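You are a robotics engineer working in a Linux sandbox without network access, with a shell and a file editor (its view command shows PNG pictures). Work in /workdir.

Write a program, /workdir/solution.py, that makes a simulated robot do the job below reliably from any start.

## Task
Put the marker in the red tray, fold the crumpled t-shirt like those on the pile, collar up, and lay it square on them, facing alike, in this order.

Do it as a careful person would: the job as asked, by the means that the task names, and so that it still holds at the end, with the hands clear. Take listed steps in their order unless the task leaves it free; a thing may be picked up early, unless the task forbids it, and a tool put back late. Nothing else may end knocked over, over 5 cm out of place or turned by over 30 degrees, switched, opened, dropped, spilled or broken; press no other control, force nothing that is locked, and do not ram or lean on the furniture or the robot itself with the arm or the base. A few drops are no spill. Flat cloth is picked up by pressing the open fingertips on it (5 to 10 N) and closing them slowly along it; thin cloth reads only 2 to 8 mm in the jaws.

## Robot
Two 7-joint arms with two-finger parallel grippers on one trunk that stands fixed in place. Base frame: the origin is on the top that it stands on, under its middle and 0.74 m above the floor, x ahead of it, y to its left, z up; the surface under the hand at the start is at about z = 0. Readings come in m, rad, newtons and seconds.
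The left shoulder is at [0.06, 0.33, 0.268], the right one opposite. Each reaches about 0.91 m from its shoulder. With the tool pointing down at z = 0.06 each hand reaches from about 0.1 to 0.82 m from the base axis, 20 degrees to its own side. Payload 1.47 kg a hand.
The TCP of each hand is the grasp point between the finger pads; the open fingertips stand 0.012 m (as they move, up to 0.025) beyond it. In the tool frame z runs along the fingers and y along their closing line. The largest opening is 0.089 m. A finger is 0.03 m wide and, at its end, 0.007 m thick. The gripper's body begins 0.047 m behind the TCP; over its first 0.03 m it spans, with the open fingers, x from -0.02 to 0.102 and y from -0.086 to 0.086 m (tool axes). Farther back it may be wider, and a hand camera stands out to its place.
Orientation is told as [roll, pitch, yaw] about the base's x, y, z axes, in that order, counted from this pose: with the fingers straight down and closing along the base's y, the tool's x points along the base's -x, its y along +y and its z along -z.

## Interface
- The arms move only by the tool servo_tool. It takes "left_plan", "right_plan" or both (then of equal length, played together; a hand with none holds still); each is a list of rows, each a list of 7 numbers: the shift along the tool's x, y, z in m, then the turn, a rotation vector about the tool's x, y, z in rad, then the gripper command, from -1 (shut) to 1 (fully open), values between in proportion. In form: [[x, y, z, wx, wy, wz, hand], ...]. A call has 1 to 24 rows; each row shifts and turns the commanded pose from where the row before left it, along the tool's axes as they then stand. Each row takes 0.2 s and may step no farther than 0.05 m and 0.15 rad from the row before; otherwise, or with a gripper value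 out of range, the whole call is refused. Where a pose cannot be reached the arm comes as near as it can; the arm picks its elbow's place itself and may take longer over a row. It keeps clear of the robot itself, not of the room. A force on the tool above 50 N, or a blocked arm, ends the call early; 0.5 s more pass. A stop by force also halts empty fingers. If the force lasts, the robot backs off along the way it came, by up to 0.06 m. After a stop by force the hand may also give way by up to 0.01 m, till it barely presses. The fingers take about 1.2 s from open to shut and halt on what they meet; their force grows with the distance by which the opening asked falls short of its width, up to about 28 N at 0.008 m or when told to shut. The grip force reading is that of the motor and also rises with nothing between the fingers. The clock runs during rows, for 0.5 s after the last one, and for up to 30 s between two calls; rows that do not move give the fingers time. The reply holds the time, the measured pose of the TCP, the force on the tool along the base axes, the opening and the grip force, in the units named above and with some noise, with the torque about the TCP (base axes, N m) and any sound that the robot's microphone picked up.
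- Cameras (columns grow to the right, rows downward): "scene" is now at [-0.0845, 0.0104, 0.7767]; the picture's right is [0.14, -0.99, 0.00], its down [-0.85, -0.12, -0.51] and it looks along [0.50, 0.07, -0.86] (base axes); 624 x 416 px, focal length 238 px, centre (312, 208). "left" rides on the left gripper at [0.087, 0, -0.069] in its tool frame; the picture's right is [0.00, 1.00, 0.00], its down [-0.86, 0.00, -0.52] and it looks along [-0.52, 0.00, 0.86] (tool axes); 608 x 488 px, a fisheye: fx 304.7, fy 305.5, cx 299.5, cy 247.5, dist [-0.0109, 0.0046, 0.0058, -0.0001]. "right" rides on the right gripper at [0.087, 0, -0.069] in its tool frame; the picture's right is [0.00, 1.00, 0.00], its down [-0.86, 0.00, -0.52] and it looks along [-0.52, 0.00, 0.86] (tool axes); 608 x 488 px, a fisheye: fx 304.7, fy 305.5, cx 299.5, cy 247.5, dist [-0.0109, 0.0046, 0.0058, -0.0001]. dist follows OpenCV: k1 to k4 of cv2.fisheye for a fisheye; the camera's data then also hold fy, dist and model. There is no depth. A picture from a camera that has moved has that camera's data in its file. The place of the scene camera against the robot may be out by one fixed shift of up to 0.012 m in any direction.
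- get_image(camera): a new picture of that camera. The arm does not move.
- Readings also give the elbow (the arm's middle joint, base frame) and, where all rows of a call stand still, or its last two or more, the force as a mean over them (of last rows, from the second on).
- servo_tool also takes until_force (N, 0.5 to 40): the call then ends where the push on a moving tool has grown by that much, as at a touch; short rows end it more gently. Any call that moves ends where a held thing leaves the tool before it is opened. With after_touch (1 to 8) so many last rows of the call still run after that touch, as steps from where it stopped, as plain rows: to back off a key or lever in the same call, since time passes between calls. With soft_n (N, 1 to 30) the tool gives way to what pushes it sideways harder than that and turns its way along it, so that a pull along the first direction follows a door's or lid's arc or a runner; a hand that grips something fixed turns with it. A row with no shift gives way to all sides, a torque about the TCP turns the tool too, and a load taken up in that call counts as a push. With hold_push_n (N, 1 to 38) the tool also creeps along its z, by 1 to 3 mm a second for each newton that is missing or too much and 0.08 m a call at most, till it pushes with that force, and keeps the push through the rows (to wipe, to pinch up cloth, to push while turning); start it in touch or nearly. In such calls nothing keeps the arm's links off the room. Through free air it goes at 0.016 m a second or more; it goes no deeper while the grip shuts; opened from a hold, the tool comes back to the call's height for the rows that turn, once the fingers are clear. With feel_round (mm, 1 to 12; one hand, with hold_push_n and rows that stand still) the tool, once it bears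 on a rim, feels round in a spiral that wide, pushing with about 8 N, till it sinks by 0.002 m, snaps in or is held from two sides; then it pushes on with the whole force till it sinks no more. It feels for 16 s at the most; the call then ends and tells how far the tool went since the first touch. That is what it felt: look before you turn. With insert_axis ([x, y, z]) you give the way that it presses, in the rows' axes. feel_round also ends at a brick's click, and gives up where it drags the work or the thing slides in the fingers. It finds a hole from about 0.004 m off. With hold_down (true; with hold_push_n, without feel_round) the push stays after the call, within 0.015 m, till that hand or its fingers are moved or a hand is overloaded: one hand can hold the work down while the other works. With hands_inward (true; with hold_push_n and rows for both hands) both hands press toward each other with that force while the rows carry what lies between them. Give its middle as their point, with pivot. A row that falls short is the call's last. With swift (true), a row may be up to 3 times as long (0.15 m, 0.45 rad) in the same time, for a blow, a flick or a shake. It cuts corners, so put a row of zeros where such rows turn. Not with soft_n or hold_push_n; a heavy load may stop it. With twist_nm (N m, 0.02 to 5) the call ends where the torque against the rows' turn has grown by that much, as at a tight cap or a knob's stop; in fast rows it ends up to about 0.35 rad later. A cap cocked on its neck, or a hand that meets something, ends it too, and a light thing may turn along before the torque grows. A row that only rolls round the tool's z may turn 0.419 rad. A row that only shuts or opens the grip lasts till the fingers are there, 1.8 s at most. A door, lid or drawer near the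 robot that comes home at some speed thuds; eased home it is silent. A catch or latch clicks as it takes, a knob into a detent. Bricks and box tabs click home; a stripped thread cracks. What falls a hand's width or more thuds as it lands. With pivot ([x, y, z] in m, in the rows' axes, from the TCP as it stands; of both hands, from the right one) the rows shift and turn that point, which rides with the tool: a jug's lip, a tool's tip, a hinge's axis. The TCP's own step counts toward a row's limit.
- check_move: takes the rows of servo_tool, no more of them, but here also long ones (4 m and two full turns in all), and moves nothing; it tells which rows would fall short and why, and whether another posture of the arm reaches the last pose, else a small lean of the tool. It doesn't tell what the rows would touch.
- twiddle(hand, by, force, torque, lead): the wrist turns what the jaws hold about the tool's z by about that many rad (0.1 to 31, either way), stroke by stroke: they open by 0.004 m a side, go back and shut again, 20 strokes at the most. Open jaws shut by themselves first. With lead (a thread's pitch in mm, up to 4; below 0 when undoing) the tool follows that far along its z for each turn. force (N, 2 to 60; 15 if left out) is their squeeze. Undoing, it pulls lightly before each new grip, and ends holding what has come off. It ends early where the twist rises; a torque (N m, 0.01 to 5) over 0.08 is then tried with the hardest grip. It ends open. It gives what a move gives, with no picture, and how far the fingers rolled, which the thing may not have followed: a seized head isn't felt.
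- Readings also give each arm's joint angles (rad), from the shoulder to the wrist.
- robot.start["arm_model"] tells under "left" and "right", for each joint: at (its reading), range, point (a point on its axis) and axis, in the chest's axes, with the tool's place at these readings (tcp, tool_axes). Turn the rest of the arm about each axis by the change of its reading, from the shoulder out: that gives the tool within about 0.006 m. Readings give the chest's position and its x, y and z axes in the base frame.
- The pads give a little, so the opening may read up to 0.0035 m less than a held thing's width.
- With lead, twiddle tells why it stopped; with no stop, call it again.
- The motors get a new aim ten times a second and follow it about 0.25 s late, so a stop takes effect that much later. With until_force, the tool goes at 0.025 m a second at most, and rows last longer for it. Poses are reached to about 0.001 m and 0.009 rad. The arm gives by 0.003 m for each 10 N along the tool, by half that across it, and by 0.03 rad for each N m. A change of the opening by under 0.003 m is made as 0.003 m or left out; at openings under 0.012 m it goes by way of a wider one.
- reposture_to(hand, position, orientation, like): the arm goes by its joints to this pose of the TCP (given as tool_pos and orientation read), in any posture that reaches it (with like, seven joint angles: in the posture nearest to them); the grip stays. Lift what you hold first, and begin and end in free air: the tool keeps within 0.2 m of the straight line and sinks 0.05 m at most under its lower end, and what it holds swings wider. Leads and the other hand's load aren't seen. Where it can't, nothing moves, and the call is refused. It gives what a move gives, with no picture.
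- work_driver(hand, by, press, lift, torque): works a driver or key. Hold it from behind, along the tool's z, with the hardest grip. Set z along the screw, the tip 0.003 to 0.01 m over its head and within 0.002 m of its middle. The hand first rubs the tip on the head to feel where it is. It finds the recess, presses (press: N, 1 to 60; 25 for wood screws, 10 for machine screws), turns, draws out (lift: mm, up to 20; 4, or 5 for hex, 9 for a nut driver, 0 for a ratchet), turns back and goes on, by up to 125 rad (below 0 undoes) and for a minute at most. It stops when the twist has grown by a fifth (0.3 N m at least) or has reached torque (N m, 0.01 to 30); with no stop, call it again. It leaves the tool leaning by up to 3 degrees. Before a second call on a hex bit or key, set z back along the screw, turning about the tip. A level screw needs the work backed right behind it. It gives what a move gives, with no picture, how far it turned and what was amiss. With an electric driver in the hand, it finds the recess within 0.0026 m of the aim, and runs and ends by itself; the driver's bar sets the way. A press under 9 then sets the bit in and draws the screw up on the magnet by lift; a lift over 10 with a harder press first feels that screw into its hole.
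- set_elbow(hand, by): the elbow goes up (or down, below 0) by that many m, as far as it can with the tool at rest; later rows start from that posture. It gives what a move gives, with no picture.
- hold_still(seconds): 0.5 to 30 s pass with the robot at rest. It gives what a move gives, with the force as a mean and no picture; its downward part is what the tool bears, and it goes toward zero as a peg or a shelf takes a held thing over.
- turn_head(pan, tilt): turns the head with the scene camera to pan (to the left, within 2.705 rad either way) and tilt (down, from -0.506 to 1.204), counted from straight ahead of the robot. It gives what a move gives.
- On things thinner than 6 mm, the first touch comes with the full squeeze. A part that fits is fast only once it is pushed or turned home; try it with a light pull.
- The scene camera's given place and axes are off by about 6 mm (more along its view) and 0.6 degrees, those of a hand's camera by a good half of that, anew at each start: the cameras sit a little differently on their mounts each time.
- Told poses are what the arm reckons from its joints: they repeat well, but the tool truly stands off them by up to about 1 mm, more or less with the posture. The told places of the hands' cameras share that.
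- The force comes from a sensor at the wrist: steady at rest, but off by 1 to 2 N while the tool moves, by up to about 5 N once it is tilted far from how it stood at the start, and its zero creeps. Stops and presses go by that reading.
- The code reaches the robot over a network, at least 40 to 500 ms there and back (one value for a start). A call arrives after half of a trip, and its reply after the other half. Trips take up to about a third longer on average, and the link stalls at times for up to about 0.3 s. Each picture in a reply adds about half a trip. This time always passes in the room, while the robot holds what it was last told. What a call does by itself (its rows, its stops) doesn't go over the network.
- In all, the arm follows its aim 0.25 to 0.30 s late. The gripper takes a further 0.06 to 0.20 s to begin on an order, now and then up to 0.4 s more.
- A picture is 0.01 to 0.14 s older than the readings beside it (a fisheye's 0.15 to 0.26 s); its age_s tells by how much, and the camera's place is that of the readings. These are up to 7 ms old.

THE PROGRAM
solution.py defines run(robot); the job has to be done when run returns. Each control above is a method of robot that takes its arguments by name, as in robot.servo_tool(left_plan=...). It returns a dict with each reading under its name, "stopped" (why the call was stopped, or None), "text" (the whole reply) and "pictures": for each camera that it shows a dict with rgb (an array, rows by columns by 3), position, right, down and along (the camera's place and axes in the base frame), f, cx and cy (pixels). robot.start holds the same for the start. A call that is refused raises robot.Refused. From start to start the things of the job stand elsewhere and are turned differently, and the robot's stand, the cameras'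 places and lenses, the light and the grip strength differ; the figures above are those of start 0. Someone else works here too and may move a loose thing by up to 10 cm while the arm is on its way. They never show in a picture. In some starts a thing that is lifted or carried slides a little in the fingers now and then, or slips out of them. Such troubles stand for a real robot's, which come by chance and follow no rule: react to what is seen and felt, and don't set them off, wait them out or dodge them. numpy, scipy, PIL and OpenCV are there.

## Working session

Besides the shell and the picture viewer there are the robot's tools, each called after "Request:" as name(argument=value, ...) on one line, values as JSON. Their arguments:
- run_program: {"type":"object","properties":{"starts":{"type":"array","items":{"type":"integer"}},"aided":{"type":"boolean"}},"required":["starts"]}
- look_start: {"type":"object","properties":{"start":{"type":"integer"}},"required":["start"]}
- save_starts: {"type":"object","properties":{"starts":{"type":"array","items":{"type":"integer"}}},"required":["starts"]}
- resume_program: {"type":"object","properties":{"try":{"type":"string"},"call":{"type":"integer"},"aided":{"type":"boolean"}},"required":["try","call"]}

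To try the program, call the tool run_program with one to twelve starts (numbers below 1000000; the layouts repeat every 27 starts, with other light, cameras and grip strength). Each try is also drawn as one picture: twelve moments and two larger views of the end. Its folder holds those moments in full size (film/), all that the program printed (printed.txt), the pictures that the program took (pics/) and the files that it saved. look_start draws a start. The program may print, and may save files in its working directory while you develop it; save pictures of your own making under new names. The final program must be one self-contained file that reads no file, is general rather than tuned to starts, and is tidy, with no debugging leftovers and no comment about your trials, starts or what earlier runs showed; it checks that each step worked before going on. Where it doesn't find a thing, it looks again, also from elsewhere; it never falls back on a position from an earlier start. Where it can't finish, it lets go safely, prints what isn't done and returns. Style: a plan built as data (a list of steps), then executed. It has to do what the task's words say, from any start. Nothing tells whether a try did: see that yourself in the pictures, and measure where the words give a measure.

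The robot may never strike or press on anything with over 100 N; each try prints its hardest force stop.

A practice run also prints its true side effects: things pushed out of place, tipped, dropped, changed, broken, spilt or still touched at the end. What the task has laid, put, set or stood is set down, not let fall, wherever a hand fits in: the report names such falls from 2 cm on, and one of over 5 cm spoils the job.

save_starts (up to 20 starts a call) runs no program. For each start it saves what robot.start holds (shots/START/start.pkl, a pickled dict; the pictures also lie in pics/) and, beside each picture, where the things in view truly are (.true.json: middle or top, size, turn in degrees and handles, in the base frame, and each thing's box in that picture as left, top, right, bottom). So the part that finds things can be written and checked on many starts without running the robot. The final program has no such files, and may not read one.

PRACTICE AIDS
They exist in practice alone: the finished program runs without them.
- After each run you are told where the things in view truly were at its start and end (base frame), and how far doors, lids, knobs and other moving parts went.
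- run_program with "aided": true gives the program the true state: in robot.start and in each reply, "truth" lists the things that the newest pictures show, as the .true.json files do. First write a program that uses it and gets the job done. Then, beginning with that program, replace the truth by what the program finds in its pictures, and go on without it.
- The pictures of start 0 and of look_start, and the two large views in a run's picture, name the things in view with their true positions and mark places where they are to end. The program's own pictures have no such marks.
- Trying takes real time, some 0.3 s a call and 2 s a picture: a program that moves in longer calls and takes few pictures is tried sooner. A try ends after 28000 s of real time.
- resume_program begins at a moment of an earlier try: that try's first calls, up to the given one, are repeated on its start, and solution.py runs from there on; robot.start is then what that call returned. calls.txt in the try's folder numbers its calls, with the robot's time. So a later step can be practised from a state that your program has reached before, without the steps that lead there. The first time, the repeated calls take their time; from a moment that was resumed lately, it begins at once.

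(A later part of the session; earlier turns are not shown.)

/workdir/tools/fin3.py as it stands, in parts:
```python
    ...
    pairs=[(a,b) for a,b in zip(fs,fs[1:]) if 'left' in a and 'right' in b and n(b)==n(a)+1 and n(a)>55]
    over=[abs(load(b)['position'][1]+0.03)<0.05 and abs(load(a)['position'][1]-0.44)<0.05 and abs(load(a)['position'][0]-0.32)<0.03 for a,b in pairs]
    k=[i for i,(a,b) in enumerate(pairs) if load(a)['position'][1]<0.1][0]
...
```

View /workdir/v/m1.png

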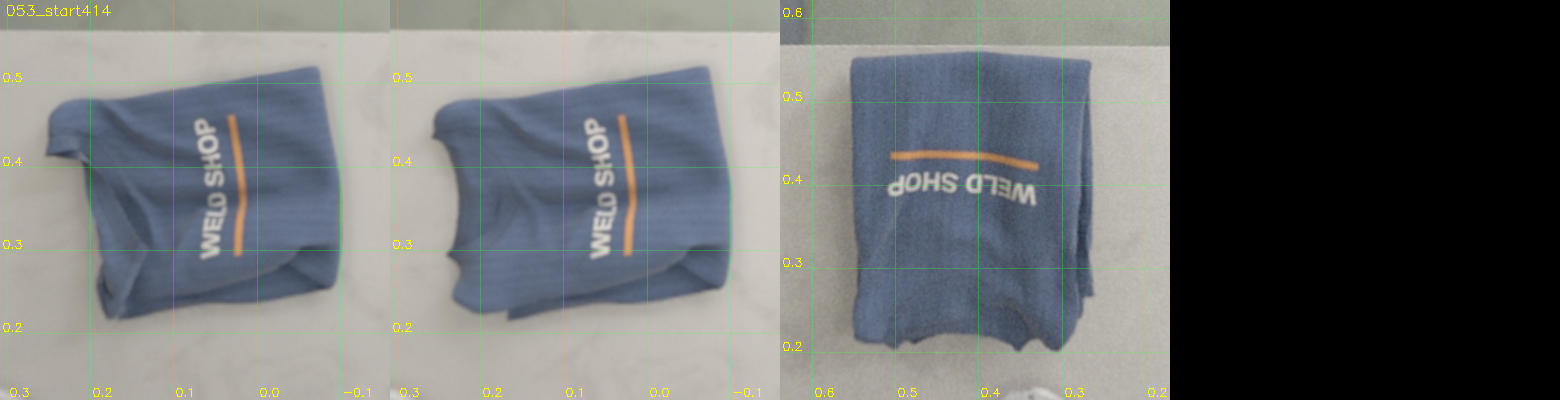

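```bash
cd /workdir; sed -i "s/ and abs(load(a)\['position'\]\[0\]-0.32)<0.03 for/ and abs(load(a)['position'][1]-0.44)<0.004 for/" tools/fin3.py; python3 tools/fin3.py 054_start438 054_start443
```

```text
054_start438 skims 0 pile 0.345 x 0.282, stack 0.344 x 0.303 heading 0.6 print [ 0.052 -0.004] -1.7
054_start443 skims 1 pile 0.342 x 0.278, stack 0.346 x 0.278 heading 0.0 print [0.048 0.005] -4.8
```

View /workdir/v/m1.png

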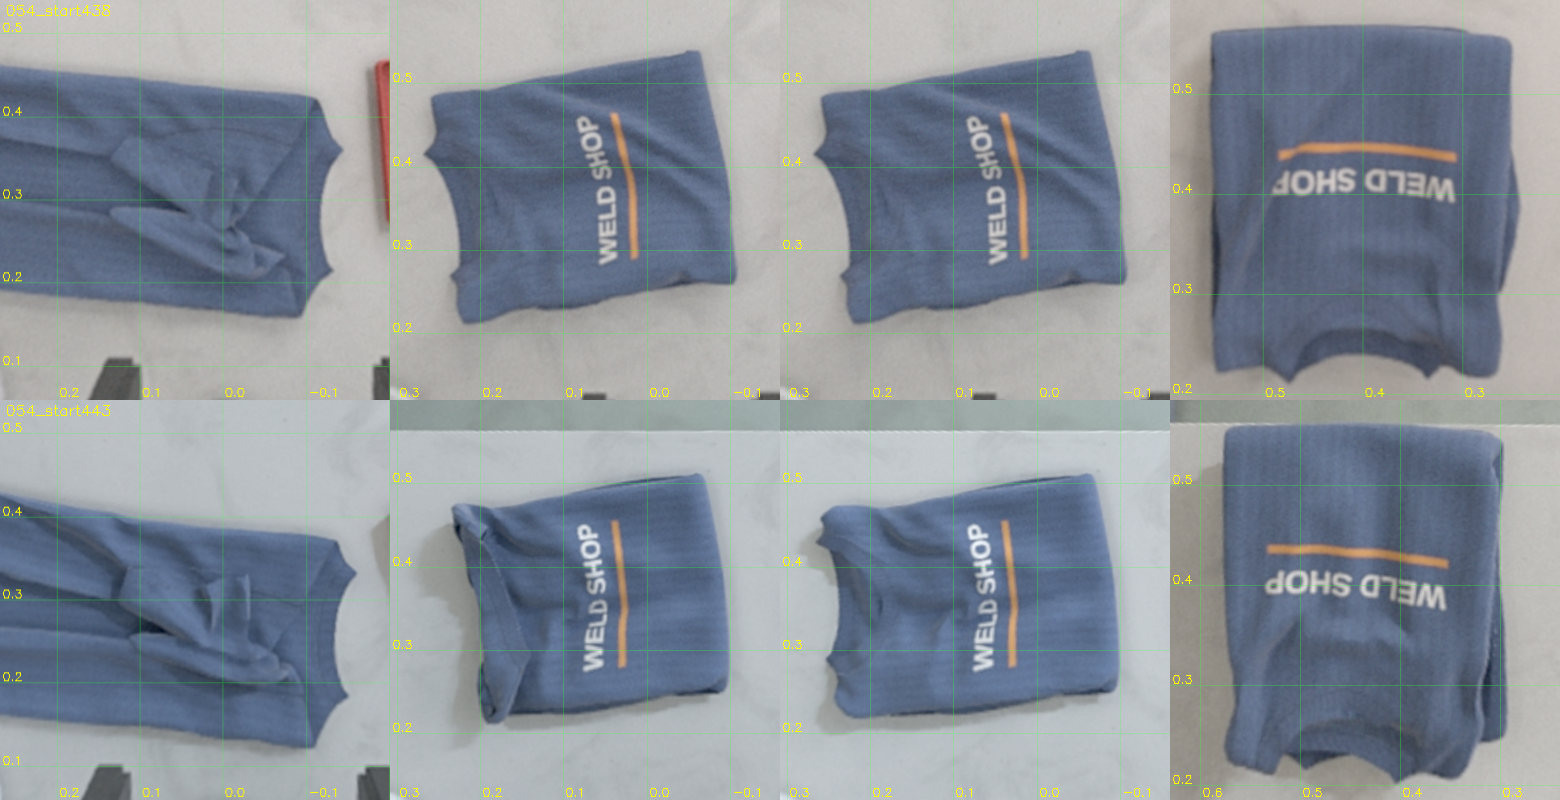

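```bash
cd /workdir && cmp solution.py dev/final_v3.py && echo same && wc -l solution.py && cat src/d_job.py
```

```text
same
1333 solution.py


# ---------------------------------------------------------------- the job

PINCH = 0.04
MARKER_GRIP = 0.04
SLEEVE_FROM_TIP = 0.10
CURTAIN_GRIPS = {"left": (0.655, 0.228), "right": (0.105, 0.260)}
FAR_GRIPS = {"left": (0.635, 0.232), "right": (0.145, 0.335)}
MAY_OVERHANG = {"left": 0.03, "right": 0.085}
HAUL_GRIPS = {"left": (0.640, 0.190), "right": (0.078, 0.205)}
CAMERA_OUTWARD = {"left": 180, "right": 0}
SWEEP = 0.045
STRETCH = 90.0
TABLE_DEPTHS = (0.47, 0.57, 0.62)
CURTAIN_ENDS = {"left": ((0.165, 0.200, 0.222), (0.200, 0.180, 0.173)),
                "right": ((0.125, 0.144, 0.157), (0.225, 0.212, 0.207))}
HEM_PLACES = (0.285, 0.301, 0.317)
NEAREST_COLLAR = -0.165
HEM_ON_PILE = 0.065
RIGHT_FOOT = -0.38
HEM_CORNER = np.array([(-0.09, 0.0), (0.0, 0.0), (0.0, 0.09)])
FOLD_ALLOWANCE = 0.045
FOLD_FLOORS = {"left": PILE_HEIGHT + 0.012, "right": 0.026}
STRIP_WIDTH = 0.259
WIDEST_FOLDS = {"left": 0.138, "right": 0.150}
PLEAT_ALLOWANCE = 0.015
SHOULDER_GRIP = (0.034, 0.031)
SHOULDER_SPAN, SHOULDER_STRETCH, SKIM_SPAN = 0.205, 0.028, 0.18
PACKET_HEIGHT = 0.018
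BOTH_HALVES, HEM_TO_COLLAR = 0.65, 0.068
SKIMS = ((0.040, 0.218), (0.033, 0.203), (0.027, 0.195))
COLLAR_ROOM = 0.02
CREEP_TO_FOLD = 0.008
SIDES = {"left": 1, "right": -1}
SIDE_YAWS = {"left": 180, "right": 360}
FOUR_PLIES = 0.0057
SURVEYS = (
    {"left": At((0.36, 0.57), 0.42, 180, WIDE_OPEN, (6, 0)), "right": At((0.38, -0.04), 0.38, 180, lean=(6, 0))},
    {"left": At((0.42, 0.52), 0.50, 190, WIDE_OPEN, (3, 0)), "right": At((0.45, -0.12), 0.45, 160, lean=(5, 0))},
    {"left": At((0.28, 0.62), 0.50, 170, WIDE_OPEN, (10, 0)), "right": At((0.30, 0.02), 0.50, 200, lean=(15, 0))},
)
MARKER_VIEWS = [SURVEYS[0]["left"], At((0.38, 0.12), 0.42, 180, WIDE_OPEN), SURVEYS[1]["left"], SURVEYS[2]["left"],
                At((0.32, -0.12), 0.40, 170)]
OVERVIEW = {"left": At((0.40, 0.44), 0.42, 180, lean=(2, 0)), "right": At((0.38, -0.03), 0.42, 180, lean=(3, 0))}
PUSH_YAWS = {"left": 135, "right": 180}
RIGHT_ASIDE = At((0.38, -0.56), 0.36, 180, lean=(5, 0))


class Job:
    """What is known of the table, and the steps of the job."""

    def __init__(self, robot):
        self.hands = Hands(robot)
        self.edge = self.tray = self.pile = self.tray_home = self.pile_home = None
        self.shirt = self.folds = self.far_parts = None
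        self.span = self.skew = self.lip = self.hem = None
        self.packet = self.from_print = self.collar_reach = self.hold = None
        self.from_hem = 0.027

    # ---- looking and handling

    def search(self, name, find, views):
        """Look from one place after another till `find` gives something for the hands' pictures."""
        for view in views:
            if view:
                self.hands.move(view)
            found = find()
            if found is not None:
                return found
        raise Trouble(f"{name} was not found")

    def pinch(self, spots, top):
        """Press the open fingertips on the cloth and close them along it. A hand that misses tries farther in.
        `spots`: hand -> (place, yaw, the heading that leads farther on to the cloth)."""
        hands = self.hands
        for _ in range(3):
            hands.move({hand: At(place, top + 0.05, yaw, PINCH) for hand, (place, yaw, _) in spots.items()},
                       {hand: At(place, top) for hand, (place, _, _) in spots.items()})
            heights = {hand: hands.touch(hand, -0.006, 5.0) for hand in spots}
            hands.move({hand: At(z=heights[hand] - 0.001, grip=PINCH / 2) for hand in spots},
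                       {hand: At(grip=0.0) for hand in spots})
            spots = {hand: (place + 0.012 * unit(inward), yaw, inward) for hand, (place, yaw, inward) in spots.items()
                     if not hands.holds(hand)}
            if not spots:
                return
            dbg("missed", spots)
            hands.move({hand: At(grip=PINCH) for hand in spots})
            hands.move({hand: At(z=top + 0.02) for hand in spots})
        raise Trouble("the fingers do not catch the cloth")

    def push(self, hand, box, goal, gap):
        """Slide a box-shaped thing to `goal` with a hand's open fingers, which come down `gap` behind its side."""
        hands = self.hands
        shift, turn = goal.middle - box.middle, nearest_turn(goal.heading - box.heading, 0, 180)
        inward = nearest_turn(box.heading, heading_of(shift), 90)
        depth = np.abs(box.local(box.middle + unit(inward))) @ (box.length, box.width) / 2
        aside = -depth * math.tan(math.radians(heading_of(shift) - inward - turn / 2))
        yaw = nearest_turn(inward, PUSH_YAWS[hand], 180)

        def fingers(share, back, height=0.0):
            place = Box(box.middle + share * shift, inward + share * turn).at(-depth - FINGER_WIDTH / 2 - back, aside)
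            dip = WIDE_OPEN / 2 * math.radians(np.linalg.norm(needed_lean(hand, np.array([*place, 0.0]))))
            return {hand: At(place, height + dip - 0.005, yaw + share * turn, WIDE_OPEN)}

        hands.reposture(hand, At(box.middle, 0.26, yaw))
        hands.move(fingers(0, gap, 0.14), fingers(0, gap, 0.045))
        if hands.move(fingers(0, gap), speed=0.1, until_force=6.0):
            raise Trouble("the fingers landed on something beside it")
        hands.move(fingers(0, 0), fingers(0.5, 0), fingers(1, 0), speed=0.07)
        hands.move(fingers(1, gap), fingers(1, gap, 0.045), fingers(1, gap, 0.14))

    def off_step(self, spots):
        """The first of some spots at which both fingers stand on the pile, or both beside it."""
        level = [spot for spot in spots if self.pile.covers(spot, 0.04) == self.pile.covers(spot, -0.035)]
        return (level or spots)[0]

    def check_hold(self, *hands):
        for hand in hands:
            if not self.hands.holds(hand):
                raise Trouble(f"the {hand} hand holds no cloth")

    def draw_together(self, by, rise=0.0):
        tips = {hand: self.hands.tip(hand) for hand in HANDS}
        middle = (tips["left"] + tips["right"]) / 2
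        return {hand: At(tip[:2] + by / 2 * unit(heading_of(middle - tip)), tip[2] + rise)
                for hand, tip in tips.items()}

    def let_go(self, sweeps=None):
        """Slacken the cloth between the hands, so that it cannot hook on the fingertips, open them and rise.
        A hand with a sweep first brushes that way, which unrolls the edge that it held."""
        hands = self.hands
        for _ in range(2):
            dbg("ease", self.tension())
            if self.tension() > 0.4:
                hands.move(self.draw_together(min(self.tension() / STRETCH, 0.025)), speed=0.05)
        hands.move({hand: At(grip=PINCH + 0.01) for hand in HANDS})
        low, high = self.draw_together(0.015, 0.008), self.draw_together(0.015, 0.09)
        for hand, sweep in (sweeps or {}).items():
            low[hand].place = high[hand].place = low[hand].place + sweep
        forward = (max(0.30 - min(aim.place[0] for aim in high.values()), 0.0), 0.0)
        clear = {hand: At(high[hand].place + forward, 0.22) for hand in HANDS}
        hands.move(low, high, clear, OVERVIEW)
        hands.straighten_elbows()

    def stand_clear(self):
        """Set down on the table whatever the hands hold, open them and lift them away."""
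        hands = self.hands
        holding = [hand for hand in HANDS if hands.holds(hand)]
        if holding:
            back = (max(max(hands.tip(hand)[0] for hand in holding) - self.edge + 0.12, 0.0), 0.0)
            hands.move({hand: At(hands.tip(hand)[:2] - back, min(hands.tip(hand)[2], 0.10)) for hand in HANDS},
                       speed=0.15)
            hands.move({hand: At(z=0.0) for hand in holding}, speed=0.1, until_force=3.0)
        hands.move({hand: At(grip=max(hands.opening(hand), PINCH)) for hand in HANDS})
        hands.move({hand: At(z=max(hands.tip(hand)[2], 0.12)) for hand in HANDS},
                   {hand: At(hands.tip(hand)[:2], max(hands.tip(hand)[2], 0.25)) for hand in HANDS})

    def silhouette(self, height=0.004):
        return Silhouette([self.hands.picture(hand) for hand in HANDS], self.edge, self.pile, height)

    # ---- getting ready

    def get_ready(self):
        self.hands.reposture("right", RIGHT_ASIDE)
        self.hands.reposture("left", SURVEYS[0]["left"])

    def survey(self):
        def table_and_pile():
            picture = self.hands.picture("left")
            edge = find_table_edge(View(picture))
            pile = edge and find_pile(picture, edge)
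            return (edge, pile) if pile else None

        left_views = [{"left": view["left"]} for view in SURVEYS]
        self.edge, self.pile = self.search("the pile", table_and_pile, [None] + left_views[1:])
        self.tray = self.search("the tray", lambda: find_tray(self.hands.picture("right")),
                                [None, {"right": At((0.45, -0.42), 0.45)}, {"right": At((0.28, -0.4), 0.5)}])

    # ---- the marker

    def pick_marker(self):
        hands = self.hands

        def look():
            return find_marker(hands.picture("left"))

        marker = self.search("the marker", look, [{"left": view} for view in MARKER_VIEWS])
        for _ in range(4):
            yaw = nearest_turn(marker.heading, 150, 180)
            hands.move({"left": At(marker.middle, 0.11, yaw, MARKER_GRIP + 0.03)})
            expected, marker = marker, self.search("the marker", look, [None, {"left": At(z=0.3)}])
            if np.linalg.norm(marker.middle - expected.middle) < 0.025:
                break
        yaw = nearest_turn(marker.heading, yaw, 180)
        on_cloth = cloth_round(hands.picture("left"), marker)
        dbg("marker", marker.middle, marker.heading, on_cloth)
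        hands.move({"left": At(marker.middle, 0.08, yaw, MARKER_GRIP)}, {"left": At(z=0.07 if on_cloth else 0.028)})
        height = hands.touch("left", -0.006, 2.0 if on_cloth else 3.0)
        if height > 0.01 and not on_cloth:
            raise Trouble("the fingers landed on something beside the marker")
        hands.move({"left": At(z=height + (0.007 if on_cloth else 0.002))}, {"left": At(grip=0.0)})
        hands.move({"left": At(z=max(height + 0.05, 0.08))})
        self.check_marker_held()

    def check_marker_held(self):
        if not 0.012 < self.hands.opening("left") < 0.026:
            raise Trouble("the marker is not in the fingers")

    def put_marker(self):
        hands = self.hands
        yaw = nearest_turn(self.tray.heading, 160, 180)
        before = self.tray.middle + (0.0, 0.13)
        over_heap = [{"left": At((self.edge - 0.18, 0.25), 0.085)}] if hands.tip("left")[1] > 0.3 else []
        hands.move(*over_heap, {"left": At(before, 0.085, yaw)})
        self.tray = self.search("the tray", lambda: find_tray(hands.picture("right")) or
                                find_tray(hands.picture("left")), [None, {"left": At(z=0.25)}])
        yaw = nearest_turn(self.tray.heading, yaw, 180)
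        self.check_marker_held()
        hands.move({"left": At(self.tray.middle, 0.07, yaw)}, {"left": At(z=0.03)})
        hands.touch("left", -0.006, 2.5)
        hands.move({"left": At(grip=MARKER_GRIP)})

    def check_marker(self):
        hands = self.hands
        hands.move({"left": At(z=max(hands.tip("left")[2], 0.15))}, {"left": At(self.tray.middle, 0.15, grip=0.06)})
        picture = hands.picture("left")
        self.tray = find_tray(picture) or self.tray
        self.check_in_tray(picture)

    def check_in_tray(self, picture):
        marker = find_marker(picture)
        if marker is None or not self.tray.covers([marker.at(0.05, 0), marker.at(-0.05, 0)]).all():
            raise Trouble("the marker is not in the tray")

    # ---- making room

    def look_at_tray(self):
        """Find the tray again from above, and give the picture."""
        def look():
            picture = self.hands.picture("right")
            tray = find_tray(picture)
            return (tray, picture) if tray else None

        x, y = max(self.tray.middle[0] + 0.03, 0.42), self.tray.middle[1]
        self.tray, picture = self.search("the tray", look, [
            {"right": At((x + dx, y), z, 180, WIDE_OPEN)} for dx, z in ((0.0, 0.30), (0.06, 0.45))])
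        dbg("tray", self.tray.middle, self.tray.heading, self.tray.length, self.tray.width)
        return picture

    def collar_place(self):
        """The y of the spread shirt's collar: within the right hand's reach, with just the hem on the pile."""
        return max(self.pile.y_range()[0] + HEM_ON_PILE - SHIRT_LENGTH, NEAREST_COLLAR)

    def clear_tray(self):
        """Slide the tray aside if it stands where the shirt is to be spread; it goes back afterwards."""
        self.hands.move({"left": OVERVIEW["left"]})
        self.pile = find_pile(self.hands.picture("left"), self.edge) or self.pile
        for _ in range(3):
            self.look_at_tray()
            tray = self.tray
            lacking = min(tray.y_range()[1] + 0.05 - self.collar_place(), tray.middle[1] - RIGHT_FOOT)
            if lacking < 0.015:
                return
            self.tray_home = self.tray_home or tray
            goal = tray.moved((np.clip(0.28 - tray.middle[0], 0, 0.3 * lacking), -lacking))
            self.push("right", tray, goal, 0.012)
            self.tray = goal
        raise Trouble("the tray does not slide aside")

    def return_tray(self):
        if self.tray is None:
            return
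        for _ in range(3):
            picture = self.look_at_tray()
            tray, home = self.tray, self.tray_home or self.tray
            if np.linalg.norm(home.middle - tray.middle) < 0.025:
                self.tray_home = None
                return self.check_in_tray(picture)
            self.push("right", tray, home, 0.015)
            self.tray = home
        raise Trouble("the tray is not back in its place")

    # ---- spreading the shirt, with the near side folded in

    def take_heap(self):
        """The right hand takes the sleeve that lies on top, and the left hand the heap's other end."""
        hands = self.hands
        heap, mark = self.search("the shirt", lambda: find_heap(hands.picture("right"), self.edge, self.pile),
                                 (OVERVIEW, *SURVEYS))
        sleeve, downward, outward = sleeve_grip(heap, mark, SLEEVE_FROM_TIP)
        cloth = View(hands.picture("left"), 0.02).cloth(self.edge) & ~self.pile.covers(GRID, 0.015)
        end, heading = corner_grip(cloth & morph(heap, cv2.MORPH_DILATE, 0.02), -unit(outward), 0.03)
        dbg("heap", sleeve, downward, end, heading)
        self.pinch({"right": (sleeve, nearest_turn(downward, 200, 180), downward),
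                    "left": (end, nearest_turn(heading, 250, 180), heading + 180)}, 0.045)

    def shake_out(self):
        """Hang the shirt up, so that it unrolls, and trail its lowest corner on to the table."""
        hands = self.hands
        tips = {hand: hands.tip(hand)[:2] for hand in HANDS}
        span, heading = np.linalg.norm(tips["left"] - tips["right"]), heading_of(tips["left"] - tips["right"])
< truncated lines 306-525 >
...6)
        self.check_hold("left", "right")
        hands.move({hand: At(grip=0.03) for hand in HANDS})
        hands.move(*self.stroke(goal, (0.037, 0.026), (0.06, 0.05), (0.065, 0.075)), speed=0.12)
        dbg_picture(self, "right")
        hands.move(*self.stroke(goal, (0.02, 0.12)), OVERVIEW)
        hands.straighten_elbows()

    def stroke(self, frame, *path):
        """Waypoints for both hands side by side, given by their place along a frame and their height."""
        return [self.shoulders(frame.at(along, 0), z, frame.heading) for along, z in path]

    def measure_packet(self):
        pictures = [self.hands.picture(hand) for hand in HANDS]
        seen = Silhouette(pictures, self.edge, self.pile, 0.012)
        expected = self.packet or Box(self.hem.at(-0.13, 0), self.hem.heading - 180)
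        frame = seen.band(expected, np.arange(-0.10, 0.15, 0.01), self.pile.width)
        if frame is None:
            raise Trouble("the folded shirt's sides are not seen")
        offsets = np.arange(-0.11, 0.111, 0.005)
        fold, collar = (seen.end(frame, offsets, way) for way in (1, -1))
        shoulders = [collar[np.isfinite(collar) & (side * offsets > 0.045)] for side in SIDES.values()]
        if min(map(len, shoulders)) < 3:
            raise Trouble("the folded shirt's collar is not seen")
        collar = np.mean([np.percentile(ends, 90) for ends in shoulders])
        fold = np.nanmedian(fold) if np.isfinite(fold).any() else self.pile.length - collar
        self.packet = Box(frame.at((fold - collar) / 2, 0), frame.heading, fold + collar, frame.width)
        dbg("packet", self.packet.middle, self.packet.heading, self.packet.length, self.packet.width)
        marks = [mark for mark in find_prints(View(pictures[1], PACKET_HEIGHT)) if self.packet.covers(mark.middle)]
        if not marks:
            raise Trouble("the print does not show on top of the folded shirt")
        self.from_print = Box(marks[0].local(self.packet.middle), self.packet.heading - marks[0].heading)
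        self.collar_reach = min(map(np.mean, shoulders)) + frame.local(marks[0].middle)[0]
        dbg("print", marks[0].middle, marks[0].heading, marks[0].width, self.from_print.middle, "reach", self.collar_reach)

    def turn_out_collar(self):
        """The collar often stands up, leaning back; fingers that skim over the shirt tip it forward.
        The farther it falls short of its full reach from the print, the lower they may go."""
        hands = self.hands
        for height, reach in SKIMS:
            if self.collar_reach > reach:
                return
            bar = self.chest()
            self.span, self.skew = SKIM_SPAN, 0.0
            hands.move({hand: At(grip=0.015) for hand in HANDS}, *self.stroke(bar, (0.09, 0.10), (0.09, 0.055)))
            hands.move(*self.stroke(bar, (0.09, height), (0.22, height), (0.235, 0.07)), speed=0.09)
            hands.move(*self.stroke(bar, (0.18, 0.12)), OVERVIEW)
            hands.straighten_elbows()
            self.measure_packet()
            if np.linalg.norm(self.chest().middle - bar.middle) > 0.02:
                break
        if self.collar_reach <= SKIMS[-1][1]:
            print("The collar may still be turned back.")

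    def chest(self):
        """A frame on the folded shirt's middle line, at its print, heading toward the collar."""
        return Box(self.packet.at(-self.from_print.middle[0], 0), self.packet.heading + 180)

    # ---- onto the pile

    def take_packet(self):
        """Pinch both sides of the folded shirt near its collar, round both halves, so that nothing can unfold.
        The hands lean, so that the outer finger of each stays on the table."""
        hands, packet = self.hands, self.packet
        seen = self.silhouette(0.012)
        station = max(HEM_TO_COLLAR, 2 * packet.length - BOTH_HALVES) + self.from_hem - packet.length / 2
        dbg("station", station, packet.local(self.hem.middle)[0])
        borders = {}
        for hand, side in SIDES.items():
            found = seen.border(packet, station + np.array([-0.012, 0.0, 0.012]), side)
            borders[hand] = np.nanmax(found) if np.isfinite(found).any() else packet.width / 2
        narrower = np.clip((sum(borders.values()) - self.hem.width) / 2 - 0.005, 0.0, 0.02)
        dbg("edges", station, borders, narrower)

        def jaws(hand, inset, z, opening, lean):
            place = packet.at(station, SIDES[hand] * (borders[hand] - inset))
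            return At(place, z, packet.heading + SIDE_YAWS[hand], opening, -SIDES[hand] * lean * packet.across)

        lacking = HANDS
        for deeper, above in ((narrower, 0.12), (narrower + 0.012, 0.05)):
            hands.move({hand: At(grip=0.05) for hand in lacking})
            hands.move(*[{hand: jaws(hand, 0.017 + deeper / 2, z, 0.05 + deeper, 14) for hand in lacking}
                         for z in (above, 0.035)])
            heights = {hand: max(hands.touch(hand, -0.006, 4.0), 0.004) for hand in lacking}
            hands.move({hand: jaws(hand, 0.027 + deeper, heights[hand] - 0.001, 0.018, 23) for hand in lacking},
                       speed=0.011)
            hands.move({hand: At(grip=0.0) for hand in lacking})
            lacking = [hand for hand in lacking if hands.opening(hand) < FOUR_PLIES]
            if not lacking:
                break
        self.check_hold("left", "right")
        self.hold = packet.local(self.note_span(packet.heading + 180))

    def sides(self, place, z, heading, splay, pitch=0.0):
        """Aims for the hands that hold the folded shirt's sides. The fingers lean toward each other by `splay`,
        and toward the collar by `pitch`."""
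        frame, aims = Box(place, heading + self.skew), {}
        for hand, side in SIDES.items():
            spot = frame.at(0, side * self.span / 2)
            lean = needed_lean(hand, np.array([*spot, z]), -side * splay * frame.across - pitch * frame.along)
            aims[hand] = At(spot, z, heading + SIDE_YAWS[hand], lean=lean)
        return aims

    def release_sides(self, frame, floor):
        """Set the held sides down at a frame, on something `floor` high, and take the hands away."""
        hands, heading = self.hands, frame.heading
        hands.move(self.sides(frame.at(0.02, 0), floor + 0.06, heading, 20, 5),
                   self.sides(frame.middle, floor + 0.015, heading, 23), speed=0.10)
        hands.move({hand: At(grip=0.05) for hand in HANDS})
        self.span += 0.04
        hands.move(self.sides(frame.middle, floor + 0.025, heading, 20),
                   self.sides(frame.middle, floor + 0.10, heading, 15),
                   self.sides(frame.at(0.04, 0), 0.22, heading, 10), OVERVIEW)

    def lift_packet(self):
        """Lift the folded shirt till it hangs clear. If its lower half stays behind, lay it back for a deeper grip."""
        hands, packet = self.hands, self.packet
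        held, hang = Box(packet.at(*self.hold), packet.heading), packet.length / 2 - self.hold[0]
        halfway = self.sides(held.at(0.08, 0), 0.22, held.heading + 3, 18, 20)
        hands.move(self.sides(held.at(0.01, 0), 0.08, held.heading, 20, 10), halfway,
                   self.sides(held.at(0.20, 0), hang + 0.08, held.heading + 15, 15, 20), speed=0.17)
        self.check_hold("left", "right")
        beneath = Box(held.at(0.04, -0.03), held.heading, 0.06, 0.14)
        if View(hands.picture("scene")).blue[beneath.covers(GRID)].mean() > 0.5:
            hands.move(halfway, speed=0.15)
            self.release_sides(held, 0.0)
            self.from_hem += 0.02
            raise Trouble("its lower half stayed on the table")

    def lay_packet(self):
        """Let the fold hang on to the pile's far end, and lay the shirt down from there."""
        hands, heading = self.hands, self.pile.heading
        goal = Box(self.pile.at(self.hold[0] - CREEP_TO_FOLD, self.hold[1]), heading)
        hang = self.packet.length / 2 - self.hold[0]
        hands.move(self.sides(goal.at(hang - 0.06, -0.17), hang + 0.08, heading - 30, 15, 10),
                   self.sides(goal.at(hang + 0.025, 0), hang + 0.065, heading, 15, 10), speed=0.15)
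        dbg_picture(self, "scene")
        self.check_hold("left", "right")
        hands.move(self.sides(goal.at(hang + 0.025, 0), hang + 0.03, heading, 15, 10),
                   self.sides(goal.at(hang / 2, 0), PILE_HEIGHT + hang / 2 + 0.01, heading, 15, 15), speed=0.10)
        self.release_sides(goal, PILE_HEIGHT)

    def look_at_pile(self, height=PILE_HEIGHT):
        """Find the pile again from above, and give the picture."""
        hands = self.hands

        def look():
            picture = hands.picture("left")
            pile = find_pile(picture, self.edge + 0.15, height, self.packet if height == PILE_HEIGHT else None)
            return (pile, picture) if pile else None

        x, y = max(self.pile.middle[0], 0.30), min(self.pile.middle[1], 0.62)
        self.pile, picture = self.search("the pile", look, [
            {"left": At((x + dx, y + dy), z, 180, WIDE_OPEN, (4, 0))}
            for dx, dy, z in ((0.02, 0.0, 0.42), (-0.02, -0.04, 0.48), (0.06, 0.02, 0.48))])
        dbg("pile", self.pile.middle, self.pile.heading, self.pile.length, self.pile.width)
        return picture

    def slide_pile(self, goal, height):
        """The left hand slides the pile to `goal`. A slanting way gets a leg straight ahead or back,
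        which is made at its left end, clear of the arm's foot."""
        for _ in range(4):
            pile = self.pile
            x, y = goal.middle - pile.middle
            if math.hypot(x, y) < 0.025:
                return
            slant = math.copysign(0.5 * abs(y), x)
            if abs(x) > abs(slant) + 0.02 and abs(y) > 0.5 * abs(x):
                x, y = (x - slant, 0.0) if y < 0 else (slant, y)
            padded = Box(pile.at(-COLLAR_ROOM / 2, 0), pile.heading, pile.length + COLLAR_ROOM, pile.width)
            self.push("left", padded, Box(padded.middle + (x, y), goal.heading), 0.02)
            self.pile = pile.moved((x, y))
            self.look_at_pile(height)
        raise Trouble("the pile does not slide as it should")

    def fetch_pile(self):
        """Draw the pile up beside the folded shirt, where both hands reach over it; it goes back afterwards."""
        self.look_at_pile()
        self.pile_home = self.pile_home or self.pile
        beside = max(self.packet.y_range()[1] + self.pile.width / 2 + 0.012, 0.36)
        self.slide_pile(Box((np.interp(self.edge, (0.47, 0.62), (0.385, 0.40)), beside), 0.0), PILE_HEIGHT)

    def check_stack(self):
        """The print tells how the shirt lies on the pile, and the outline whether anything sticks out."""
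        bare = self.pile
        picture = self.look_at_pile(PILE_HEIGHT + PACKET_HEIGHT)
        stack, self.pile = self.pile, bare
        marks = [mark for mark in find_prints(View(picture, PILE_HEIGHT + PACKET_HEIGHT + 0.008))
                 if bare.covers(mark.middle)]
        if not marks:
            raise Trouble("the print does not show on top of the pile")
        laid = Box(marks[0].at(*self.from_print.middle), marks[0].heading + self.from_print.heading)
        dbg("laid", bare.local(laid.middle), laid.heading - bare.heading, "stack", bare.local(stack.middle), stack.length - bare.length, stack.width - bare.width)
        if np.abs(bare.local(laid.middle)).max() > 0.025 or abs(laid.heading - bare.heading) > 6:
            raise Trouble("the shirt does not lie square on the pile")
        if max(stack.length - bare.length, stack.width - bare.width) > 0.04:
            raise Trouble("the shirt sticks out beyond the pile")

    def return_pile(self):
        if self.pile_home is not None:
            self.slide_pile(self.pile_home, PILE_HEIGHT + PACKET_HEIGHT)
            self.pile_home = None


# ---------------------------------------------------------------- the plan

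Step = namedtuple("Step", "aim action retry_from")
PLAN = [
    Step("bring the arms into posture", Job.get_ready, Job.get_ready),
    Step("find the pile and the tray", Job.survey, Job.get_ready),
    Step("pick up the marker", Job.pick_marker, Job.pick_marker),
    Step("put the marker in the tray", Job.put_marker, Job.check_marker),
    Step("see that the marker is in the tray", Job.check_marker, Job.pick_marker),
    Step("slide the tray aside", Job.clear_tray, Job.clear_tray),
    Step("take hold of the crumpled shirt", Job.take_heap, Job.take_heap),
    Step("shake the shirt out", Job.shake_out, None),
    Step("take hold of its hem", Job.take_hem, None),
    Step("spread it face down", Job.spread, None),
    Step("fold in the near side", Job.fold_near_side, None),
    Step("look at the far side", Job.look_at_far_side, None),
    Step("bring the far side on to the table", Job.haul_in, None),
    Step("fold in the far side", Job.fold_far_side, None),
    Step("lift the shoulders", Job.lift_shoulders, None),
    Step("fold the shirt in half", Job.fold_in_half, None),
    Step("measure the folded shirt", Job.measure_packet, None),
    Step("turn its collar out", Job.turn_out_collar, None),
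    Step("draw the pile within reach", Job.fetch_pile, Job.fetch_pile),
    Step("take hold of the folded shirt", Job.take_packet, None),
    Step("lift it", Job.lift_packet, Job.take_packet),
    Step("lay it on the pile", Job.lay_packet, None),
    Step("see that it lies square", Job.check_stack, None),
]
TIDY_UP = [
    Step("have the tray in its place, with the marker in it", Job.return_tray, Job.return_tray),
    Step("have the pile in its place", Job.return_pile, Job.return_pile),
]
RETRIES = 5


def attempt(action, job):
    """Carry out one action; gives what went wrong, if anything."""
    try:
        action(job)
    except (Trouble, job.hands.robot.Refused) as trouble:
        return str(trouble)
    return None


def carry_out(steps, job):
    """Work through a list of steps, going back where one fails and may be retried; gives the steps left undone."""
    actions = [step.action for step in steps]
    index, retries = 0, RETRIES
    dbg_start = dbg_restore(job, steps); index = dbg_start
    while index < len(steps):
        step = steps[index]
        dbg_state(job, step.action.__name__)
        trouble = attempt(step.action, job)
        if trouble is None:
            index += 1
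            continue
        print(f"Could not {step.aim}: {trouble}.")
        attempt(Job.stand_clear, job)
        if step.retry_from is None or not retries:
            break
        index, retries = actions.index(step.retry_from), retries - 1
    return steps[index:]


def run(robot):
    job = Job(robot)
    undone = carry_out(PLAN, job)
    for step in TIDY_UP:
        undone += carry_out([step], job)
    if undone:
        print("Not done: " + "; ".join(step.aim for step in undone) + ".")
    else:
        print("Done: the marker is in the tray, and the shirt lies folded on the pile.")
```

Request:
run_program(starts=[463,467])

```text
start 463: the program ran to its end; ended at 351 s after 152 calls; force stops 0; side effects: none; picture: runs/055_start463/film.png
truly, at the start (base frame, m): marker middle [0.407, 0.454, 0.01], turned 76.0 degrees; red tray top [0.245, -0.21, 0.004], turned 81.0 degrees; blue work t-shirt middle [0.252, 0.154, 0.02], its own corners (two of the hem, then the upper outer ends) [[0.328, -0.099, 0.01], [0.267, 0.095, 0.001], [0.233, 0.195, 0.02], [0.262, -0.111, 0.006]], the middle of its top edge [0.224, 0.108, 0.002], 25% lying open; folded blue t-shirt middle [0.177, 0.589, 0.029], turned 91.0 degrees; red tray middle [0.245, -0.21, 0.013], turned 81.0 degrees; folded blue t-shirt middle [0.171, 0.583, 0.01], turned 89.0 degrees
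truly, at the end (base frame, m): marker middle [0.252, -0.209, 0.014], turned 171.0 degrees; red tray top [0.247, -0.209, 0.004], turned 81.0 degrees; blue work t-shirt middle [0.193, 0.594, 0.054], its own corners (two of the hem, then the upper outer ends) [[0.067, 0.51, 0.044], [0.066, 0.716, 0.051], [0.142, 0.708, 0.061], [0.181, 0.597, 0.045]], the middle of its top edge [0.011, 0.59, 0.041], 28% lying open; red tray middle [0.247, -0.209, 0.013], turned 81.0 degrees; folded blue t-shirt middle [0.174, 0.596, 0.029], turned 92.0 degrees
Done: the marker is in the tray, and the shirt lies folded on the pile.

start 467: the program ran to its end; ended at 264 s after 126 calls; force stops 0; side effects: none; picture: runs/055_start467/film.png
truly, at the start (base frame, m): marker middle [0.554, 0.329, 0.01], turned 90.0 degrees; red tray top [0.474, -0.277, 0.004], turned 89.0 degrees; blue work t-shirt middle [0.402, 0.104, 0.02], its own corners (two of the hem, then the upper outer ends) [[0.478, -0.149, 0.01], [0.417, 0.045, 0.001], [0.383, 0.145, 0.02], [0.412, -0.161, 0.006]], the middle of its top edge [0.374, 0.058, 0.002], 25% lying open; red tray middle [0.474, -0.277, 0.013], turned 89.0 degrees; folded blue t-shirt middle [0.326, 0.539, 0.029], turned 91.0 degrees; folded blue t-shirt middle [0.321, 0.533, 0.01], turned 89.0 degrees
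truly, at the end (base frame, m): marker middle [0.467, -0.276, 0.014], turned 178.0 degrees; red tray top [0.474, -0.277, 0.004], turned 89.0 degrees; blue work t-shirt middle [0.361, 0.551, 0.054], its own corners (two of the hem, then the upper outer ends) [[0.231, 0.473, 0.047], [0.222, 0.59, 0.05], [0.34, 0.658, 0.055], [0.316, 0.493, 0.054]], the middle of its top edge [0.195, 0.581, 0.041], 26% lying open; red tray middle [0.474, -0.277, 0.013], turned 89.0 degrees; folded blue t-shirt middle [0.327, 0.544, 0.029], turned 93.0 degrees; folded blue t-shirt middle [0.321, 0.539, 0.01], turned 90.0 degrees
Could not see that it lies square: the shirt does not lie square on the pile.
Not done: see that it lies square.
```

```bash
cd /workdir && python3 tools/fin3.py runs/055_start463 runs/055_start467
```

```text
Traceback (most recent call last):
  File "/workdir/tools/fin3.py", line 11, in <module>
    k=[i for i,(a,b) in enumerate(pairs) if load(a)['position'][1]<0.1][0]
      ~~~~~~~~~~~~~~~~~~~~~~~~~~~~~~~~~~~~~~~~~~~~~~~~~~~~~~~~~~~~~~~~~^^^
IndexError: list index out of range
```

View /workdir/v/m1.png

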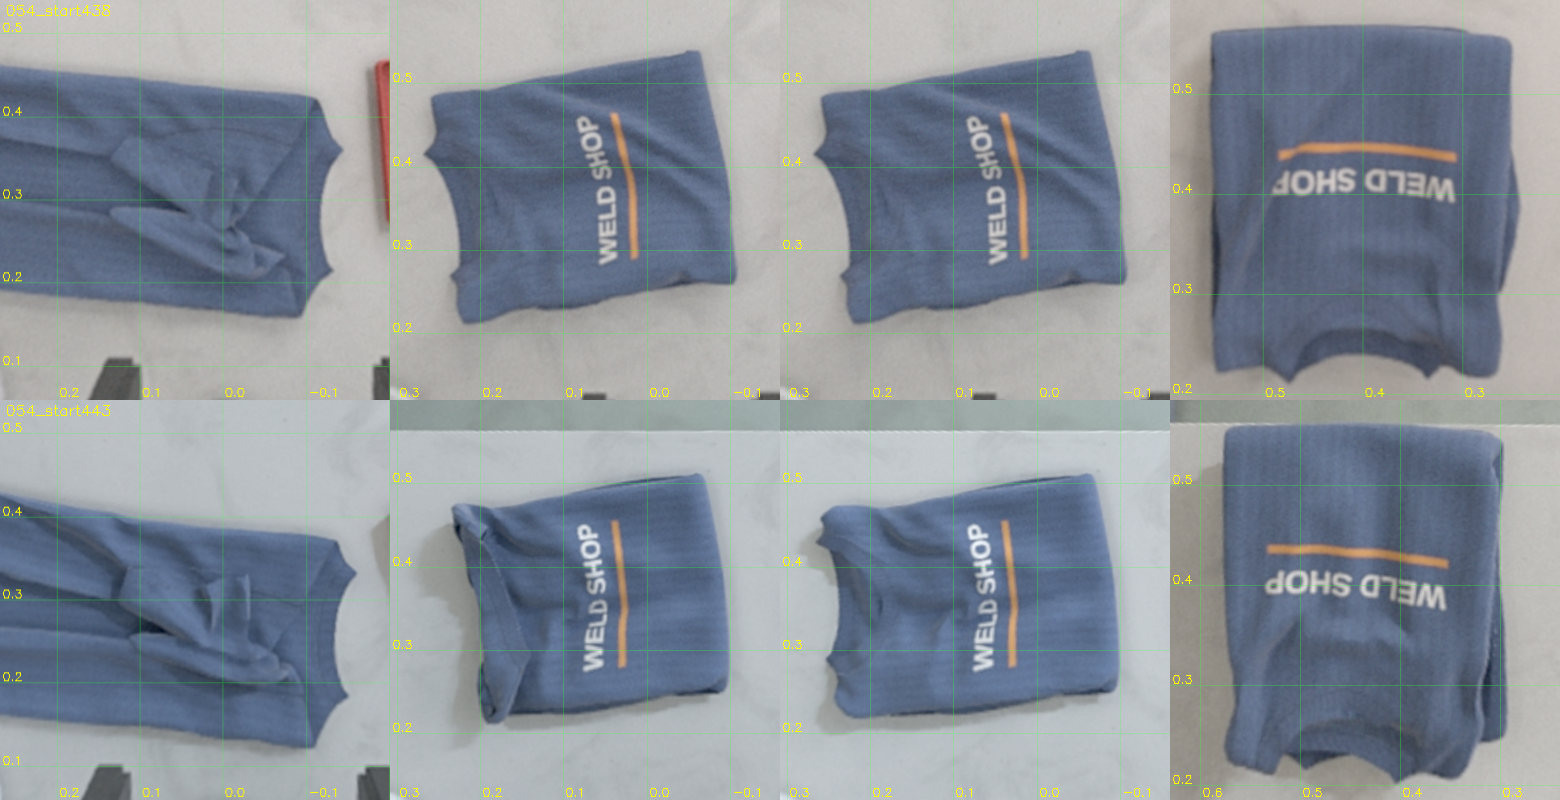

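```bash
cd /workdir && cat tools/fin3.py; cat tools/seq.py; ls runs/055_start463/pics runs/055_start467/pics | grep png | tr '\n' ' '
```

```text
# judge final-build runs from pics/: fin3.py run...   -> v/m1.png (strip, first packet, last packet, stack)
import sys,glob,re,importlib.util; sys.path.insert(0,'tools')
from vis import *
spec=importlib.util.spec_from_file_location('S','dev/final_v3.py'); S=importlib.util.module_from_spec(spec); spec.loader.exec_module(S)
def br(i): return np.clip(255*(i/255.)**0.6,0,255).astype(np.uint8)
ims=[];lab=[]
for r in sys.argv[1:]:
    fs=sorted(glob.glob('runs/'+r+'/pics/*.png')); n=lambda f:int(os.path.basename(f)[:3])
    pairs=[(a,b) for a,b in zip(fs,fs[1:]) if 'left' in a and 'right' in b and n(b)==n(a)+1 and n(a)>55]
    over=[abs(load(b)['position'][1]+0.03)<0.05 and abs(load(a)['position'][1]-0.44)<0.05 and abs(load(a)['position'][1]-0.44)<0.004 for a,b in pairs]
    k=[i for i,(a,b) in enumerate(pairs) if load(a)['position'][1]<0.1][0]
    pk=[p for p,o in list(zip(pairs,over))[k+1:] if o]
    row=[ortho(load(pairs[k-1][1]),0.008,res=0.0012,box=[0.06,0.54,-0.2,0.268])]
    row+=[ortho(load(p[1]),0.018,res=0.0012,box=[0.12,0.6,-0.16,0.308]) for p in (pk[0],pk[-1])]
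    sc=[n(f) for f in fs if 'scene' in f][-1]; lefts=[f for f in fs if 'left' in f]; txt=''
    if sc:
        edge=S.find_table_edge(S.View(load(lefts[1]))); b0=S.find_pile(load(lefts[1]),edge)
        p=load([f for f in lefts if n(f)>sc][0]); b=S.find_pile(p,edge+0.15,0.058); c=b.middle if b else (0.39,0.4)
        row.append(ortho(p,0.048,res=0.001,box=[c[0]-0.2,c[0]+0.2,c[1]-0.195,c[1]+0.195]))
        m=[m for m in S.find_prints(S.View(p,0.064))]
        txt='pile %.3f x %.3f, stack %.3f x %.3f heading %.1f'%(b0.length,b0.width,b.length,b.width,b.heading)+''.join(' print %s %.1f'%(np.round(b.local(x.middle),3),x.heading) for x in m) if b else 'none'
    print(r,'skims',len(pk)-1,txt)
    row=[cv2.resize(br(i),(390,400)) for i in row]; row+= [np.zeros((400,390,3),np.uint8)]*(4-len(row)); ims+=row; lab+=[r,'','','']
mont(ims,'v/m1.png',4,1,labels=lab)
# seq.py run... : all overview pictures after the spread, top-down
import sys,glob; sys.path.insert(0,'tools')
from vis import *
def br(i): return np.clip(255*(i/255.)**0.6,0,255).astype(np.uint8)
ims=[];lab=[]
for r in sys.argv[1:]:
    fs=sorted(glob.glob('runs/%s/pics/*.png'%r)); n=lambda f:int(os.path.basename(f)[:3])
    pairs=[(a,b) for a,b in zip(fs,fs[1:]) if 'left' in a and 'right' in b and n(b)==n(a)+1 and n(a)>60]
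    for a,b in pairs:
        pa,pb=load(a),load(b); box=[0.08,0.64,-0.22,0.56]
        A,B=(ortho(p,0.012,res=0.0015,box=box) for p in (pa,pb)); k=int((0.56-0.22)/0.0015)
        if abs(pb['position'][1]+0.03)>0.05: k=A.shape[1]
        B[:,:k]=A[:,:k]; ims.append(br(B)); lab.append('%s %d'%(r,n(a)))
mont(ims,'v/m1.png',3,1,labels=lab)
000_left.png 000_right.png 000_scene.png 004_left.png 005_right.png 007_left.png 010_left.png 011_left.png 019_right.png 025_left.png 028_left.png 030_right.png 040_right.png 042_right.png 043_left.png 058_left.png 072_right.png 078_left.png 079_right.png 091_left.png 092_right.png 104_left.png 105_right.png 113_left.png 114_right.png 120_left.png 121_right.png 123_left.png 131_left.png 140_left.png 141_left.png 142_right.png 151_scene.png 160_left.png 162_right.png 170_right.png 178_left.png 186_left.png 000_left.png 000_right.png 000_scene.png 004_left.png 005_right.png 007_left.png 009_left.png 010_left.png 018_right.png 025_left.png 027_left.png 030_right.png 032_right.png 033_left.png 048_left.png 062_right.png 070_left.png 071_right.png 083_left.png 084_right.png 092_left.png 093_right.png 099_left.png 100_right.png 105_left.png 106_right.png 108_left.png 117_left.png 118_left.png 119_right.png 135_scene.png 144_left.png 149_right.png 157_left.png 
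```

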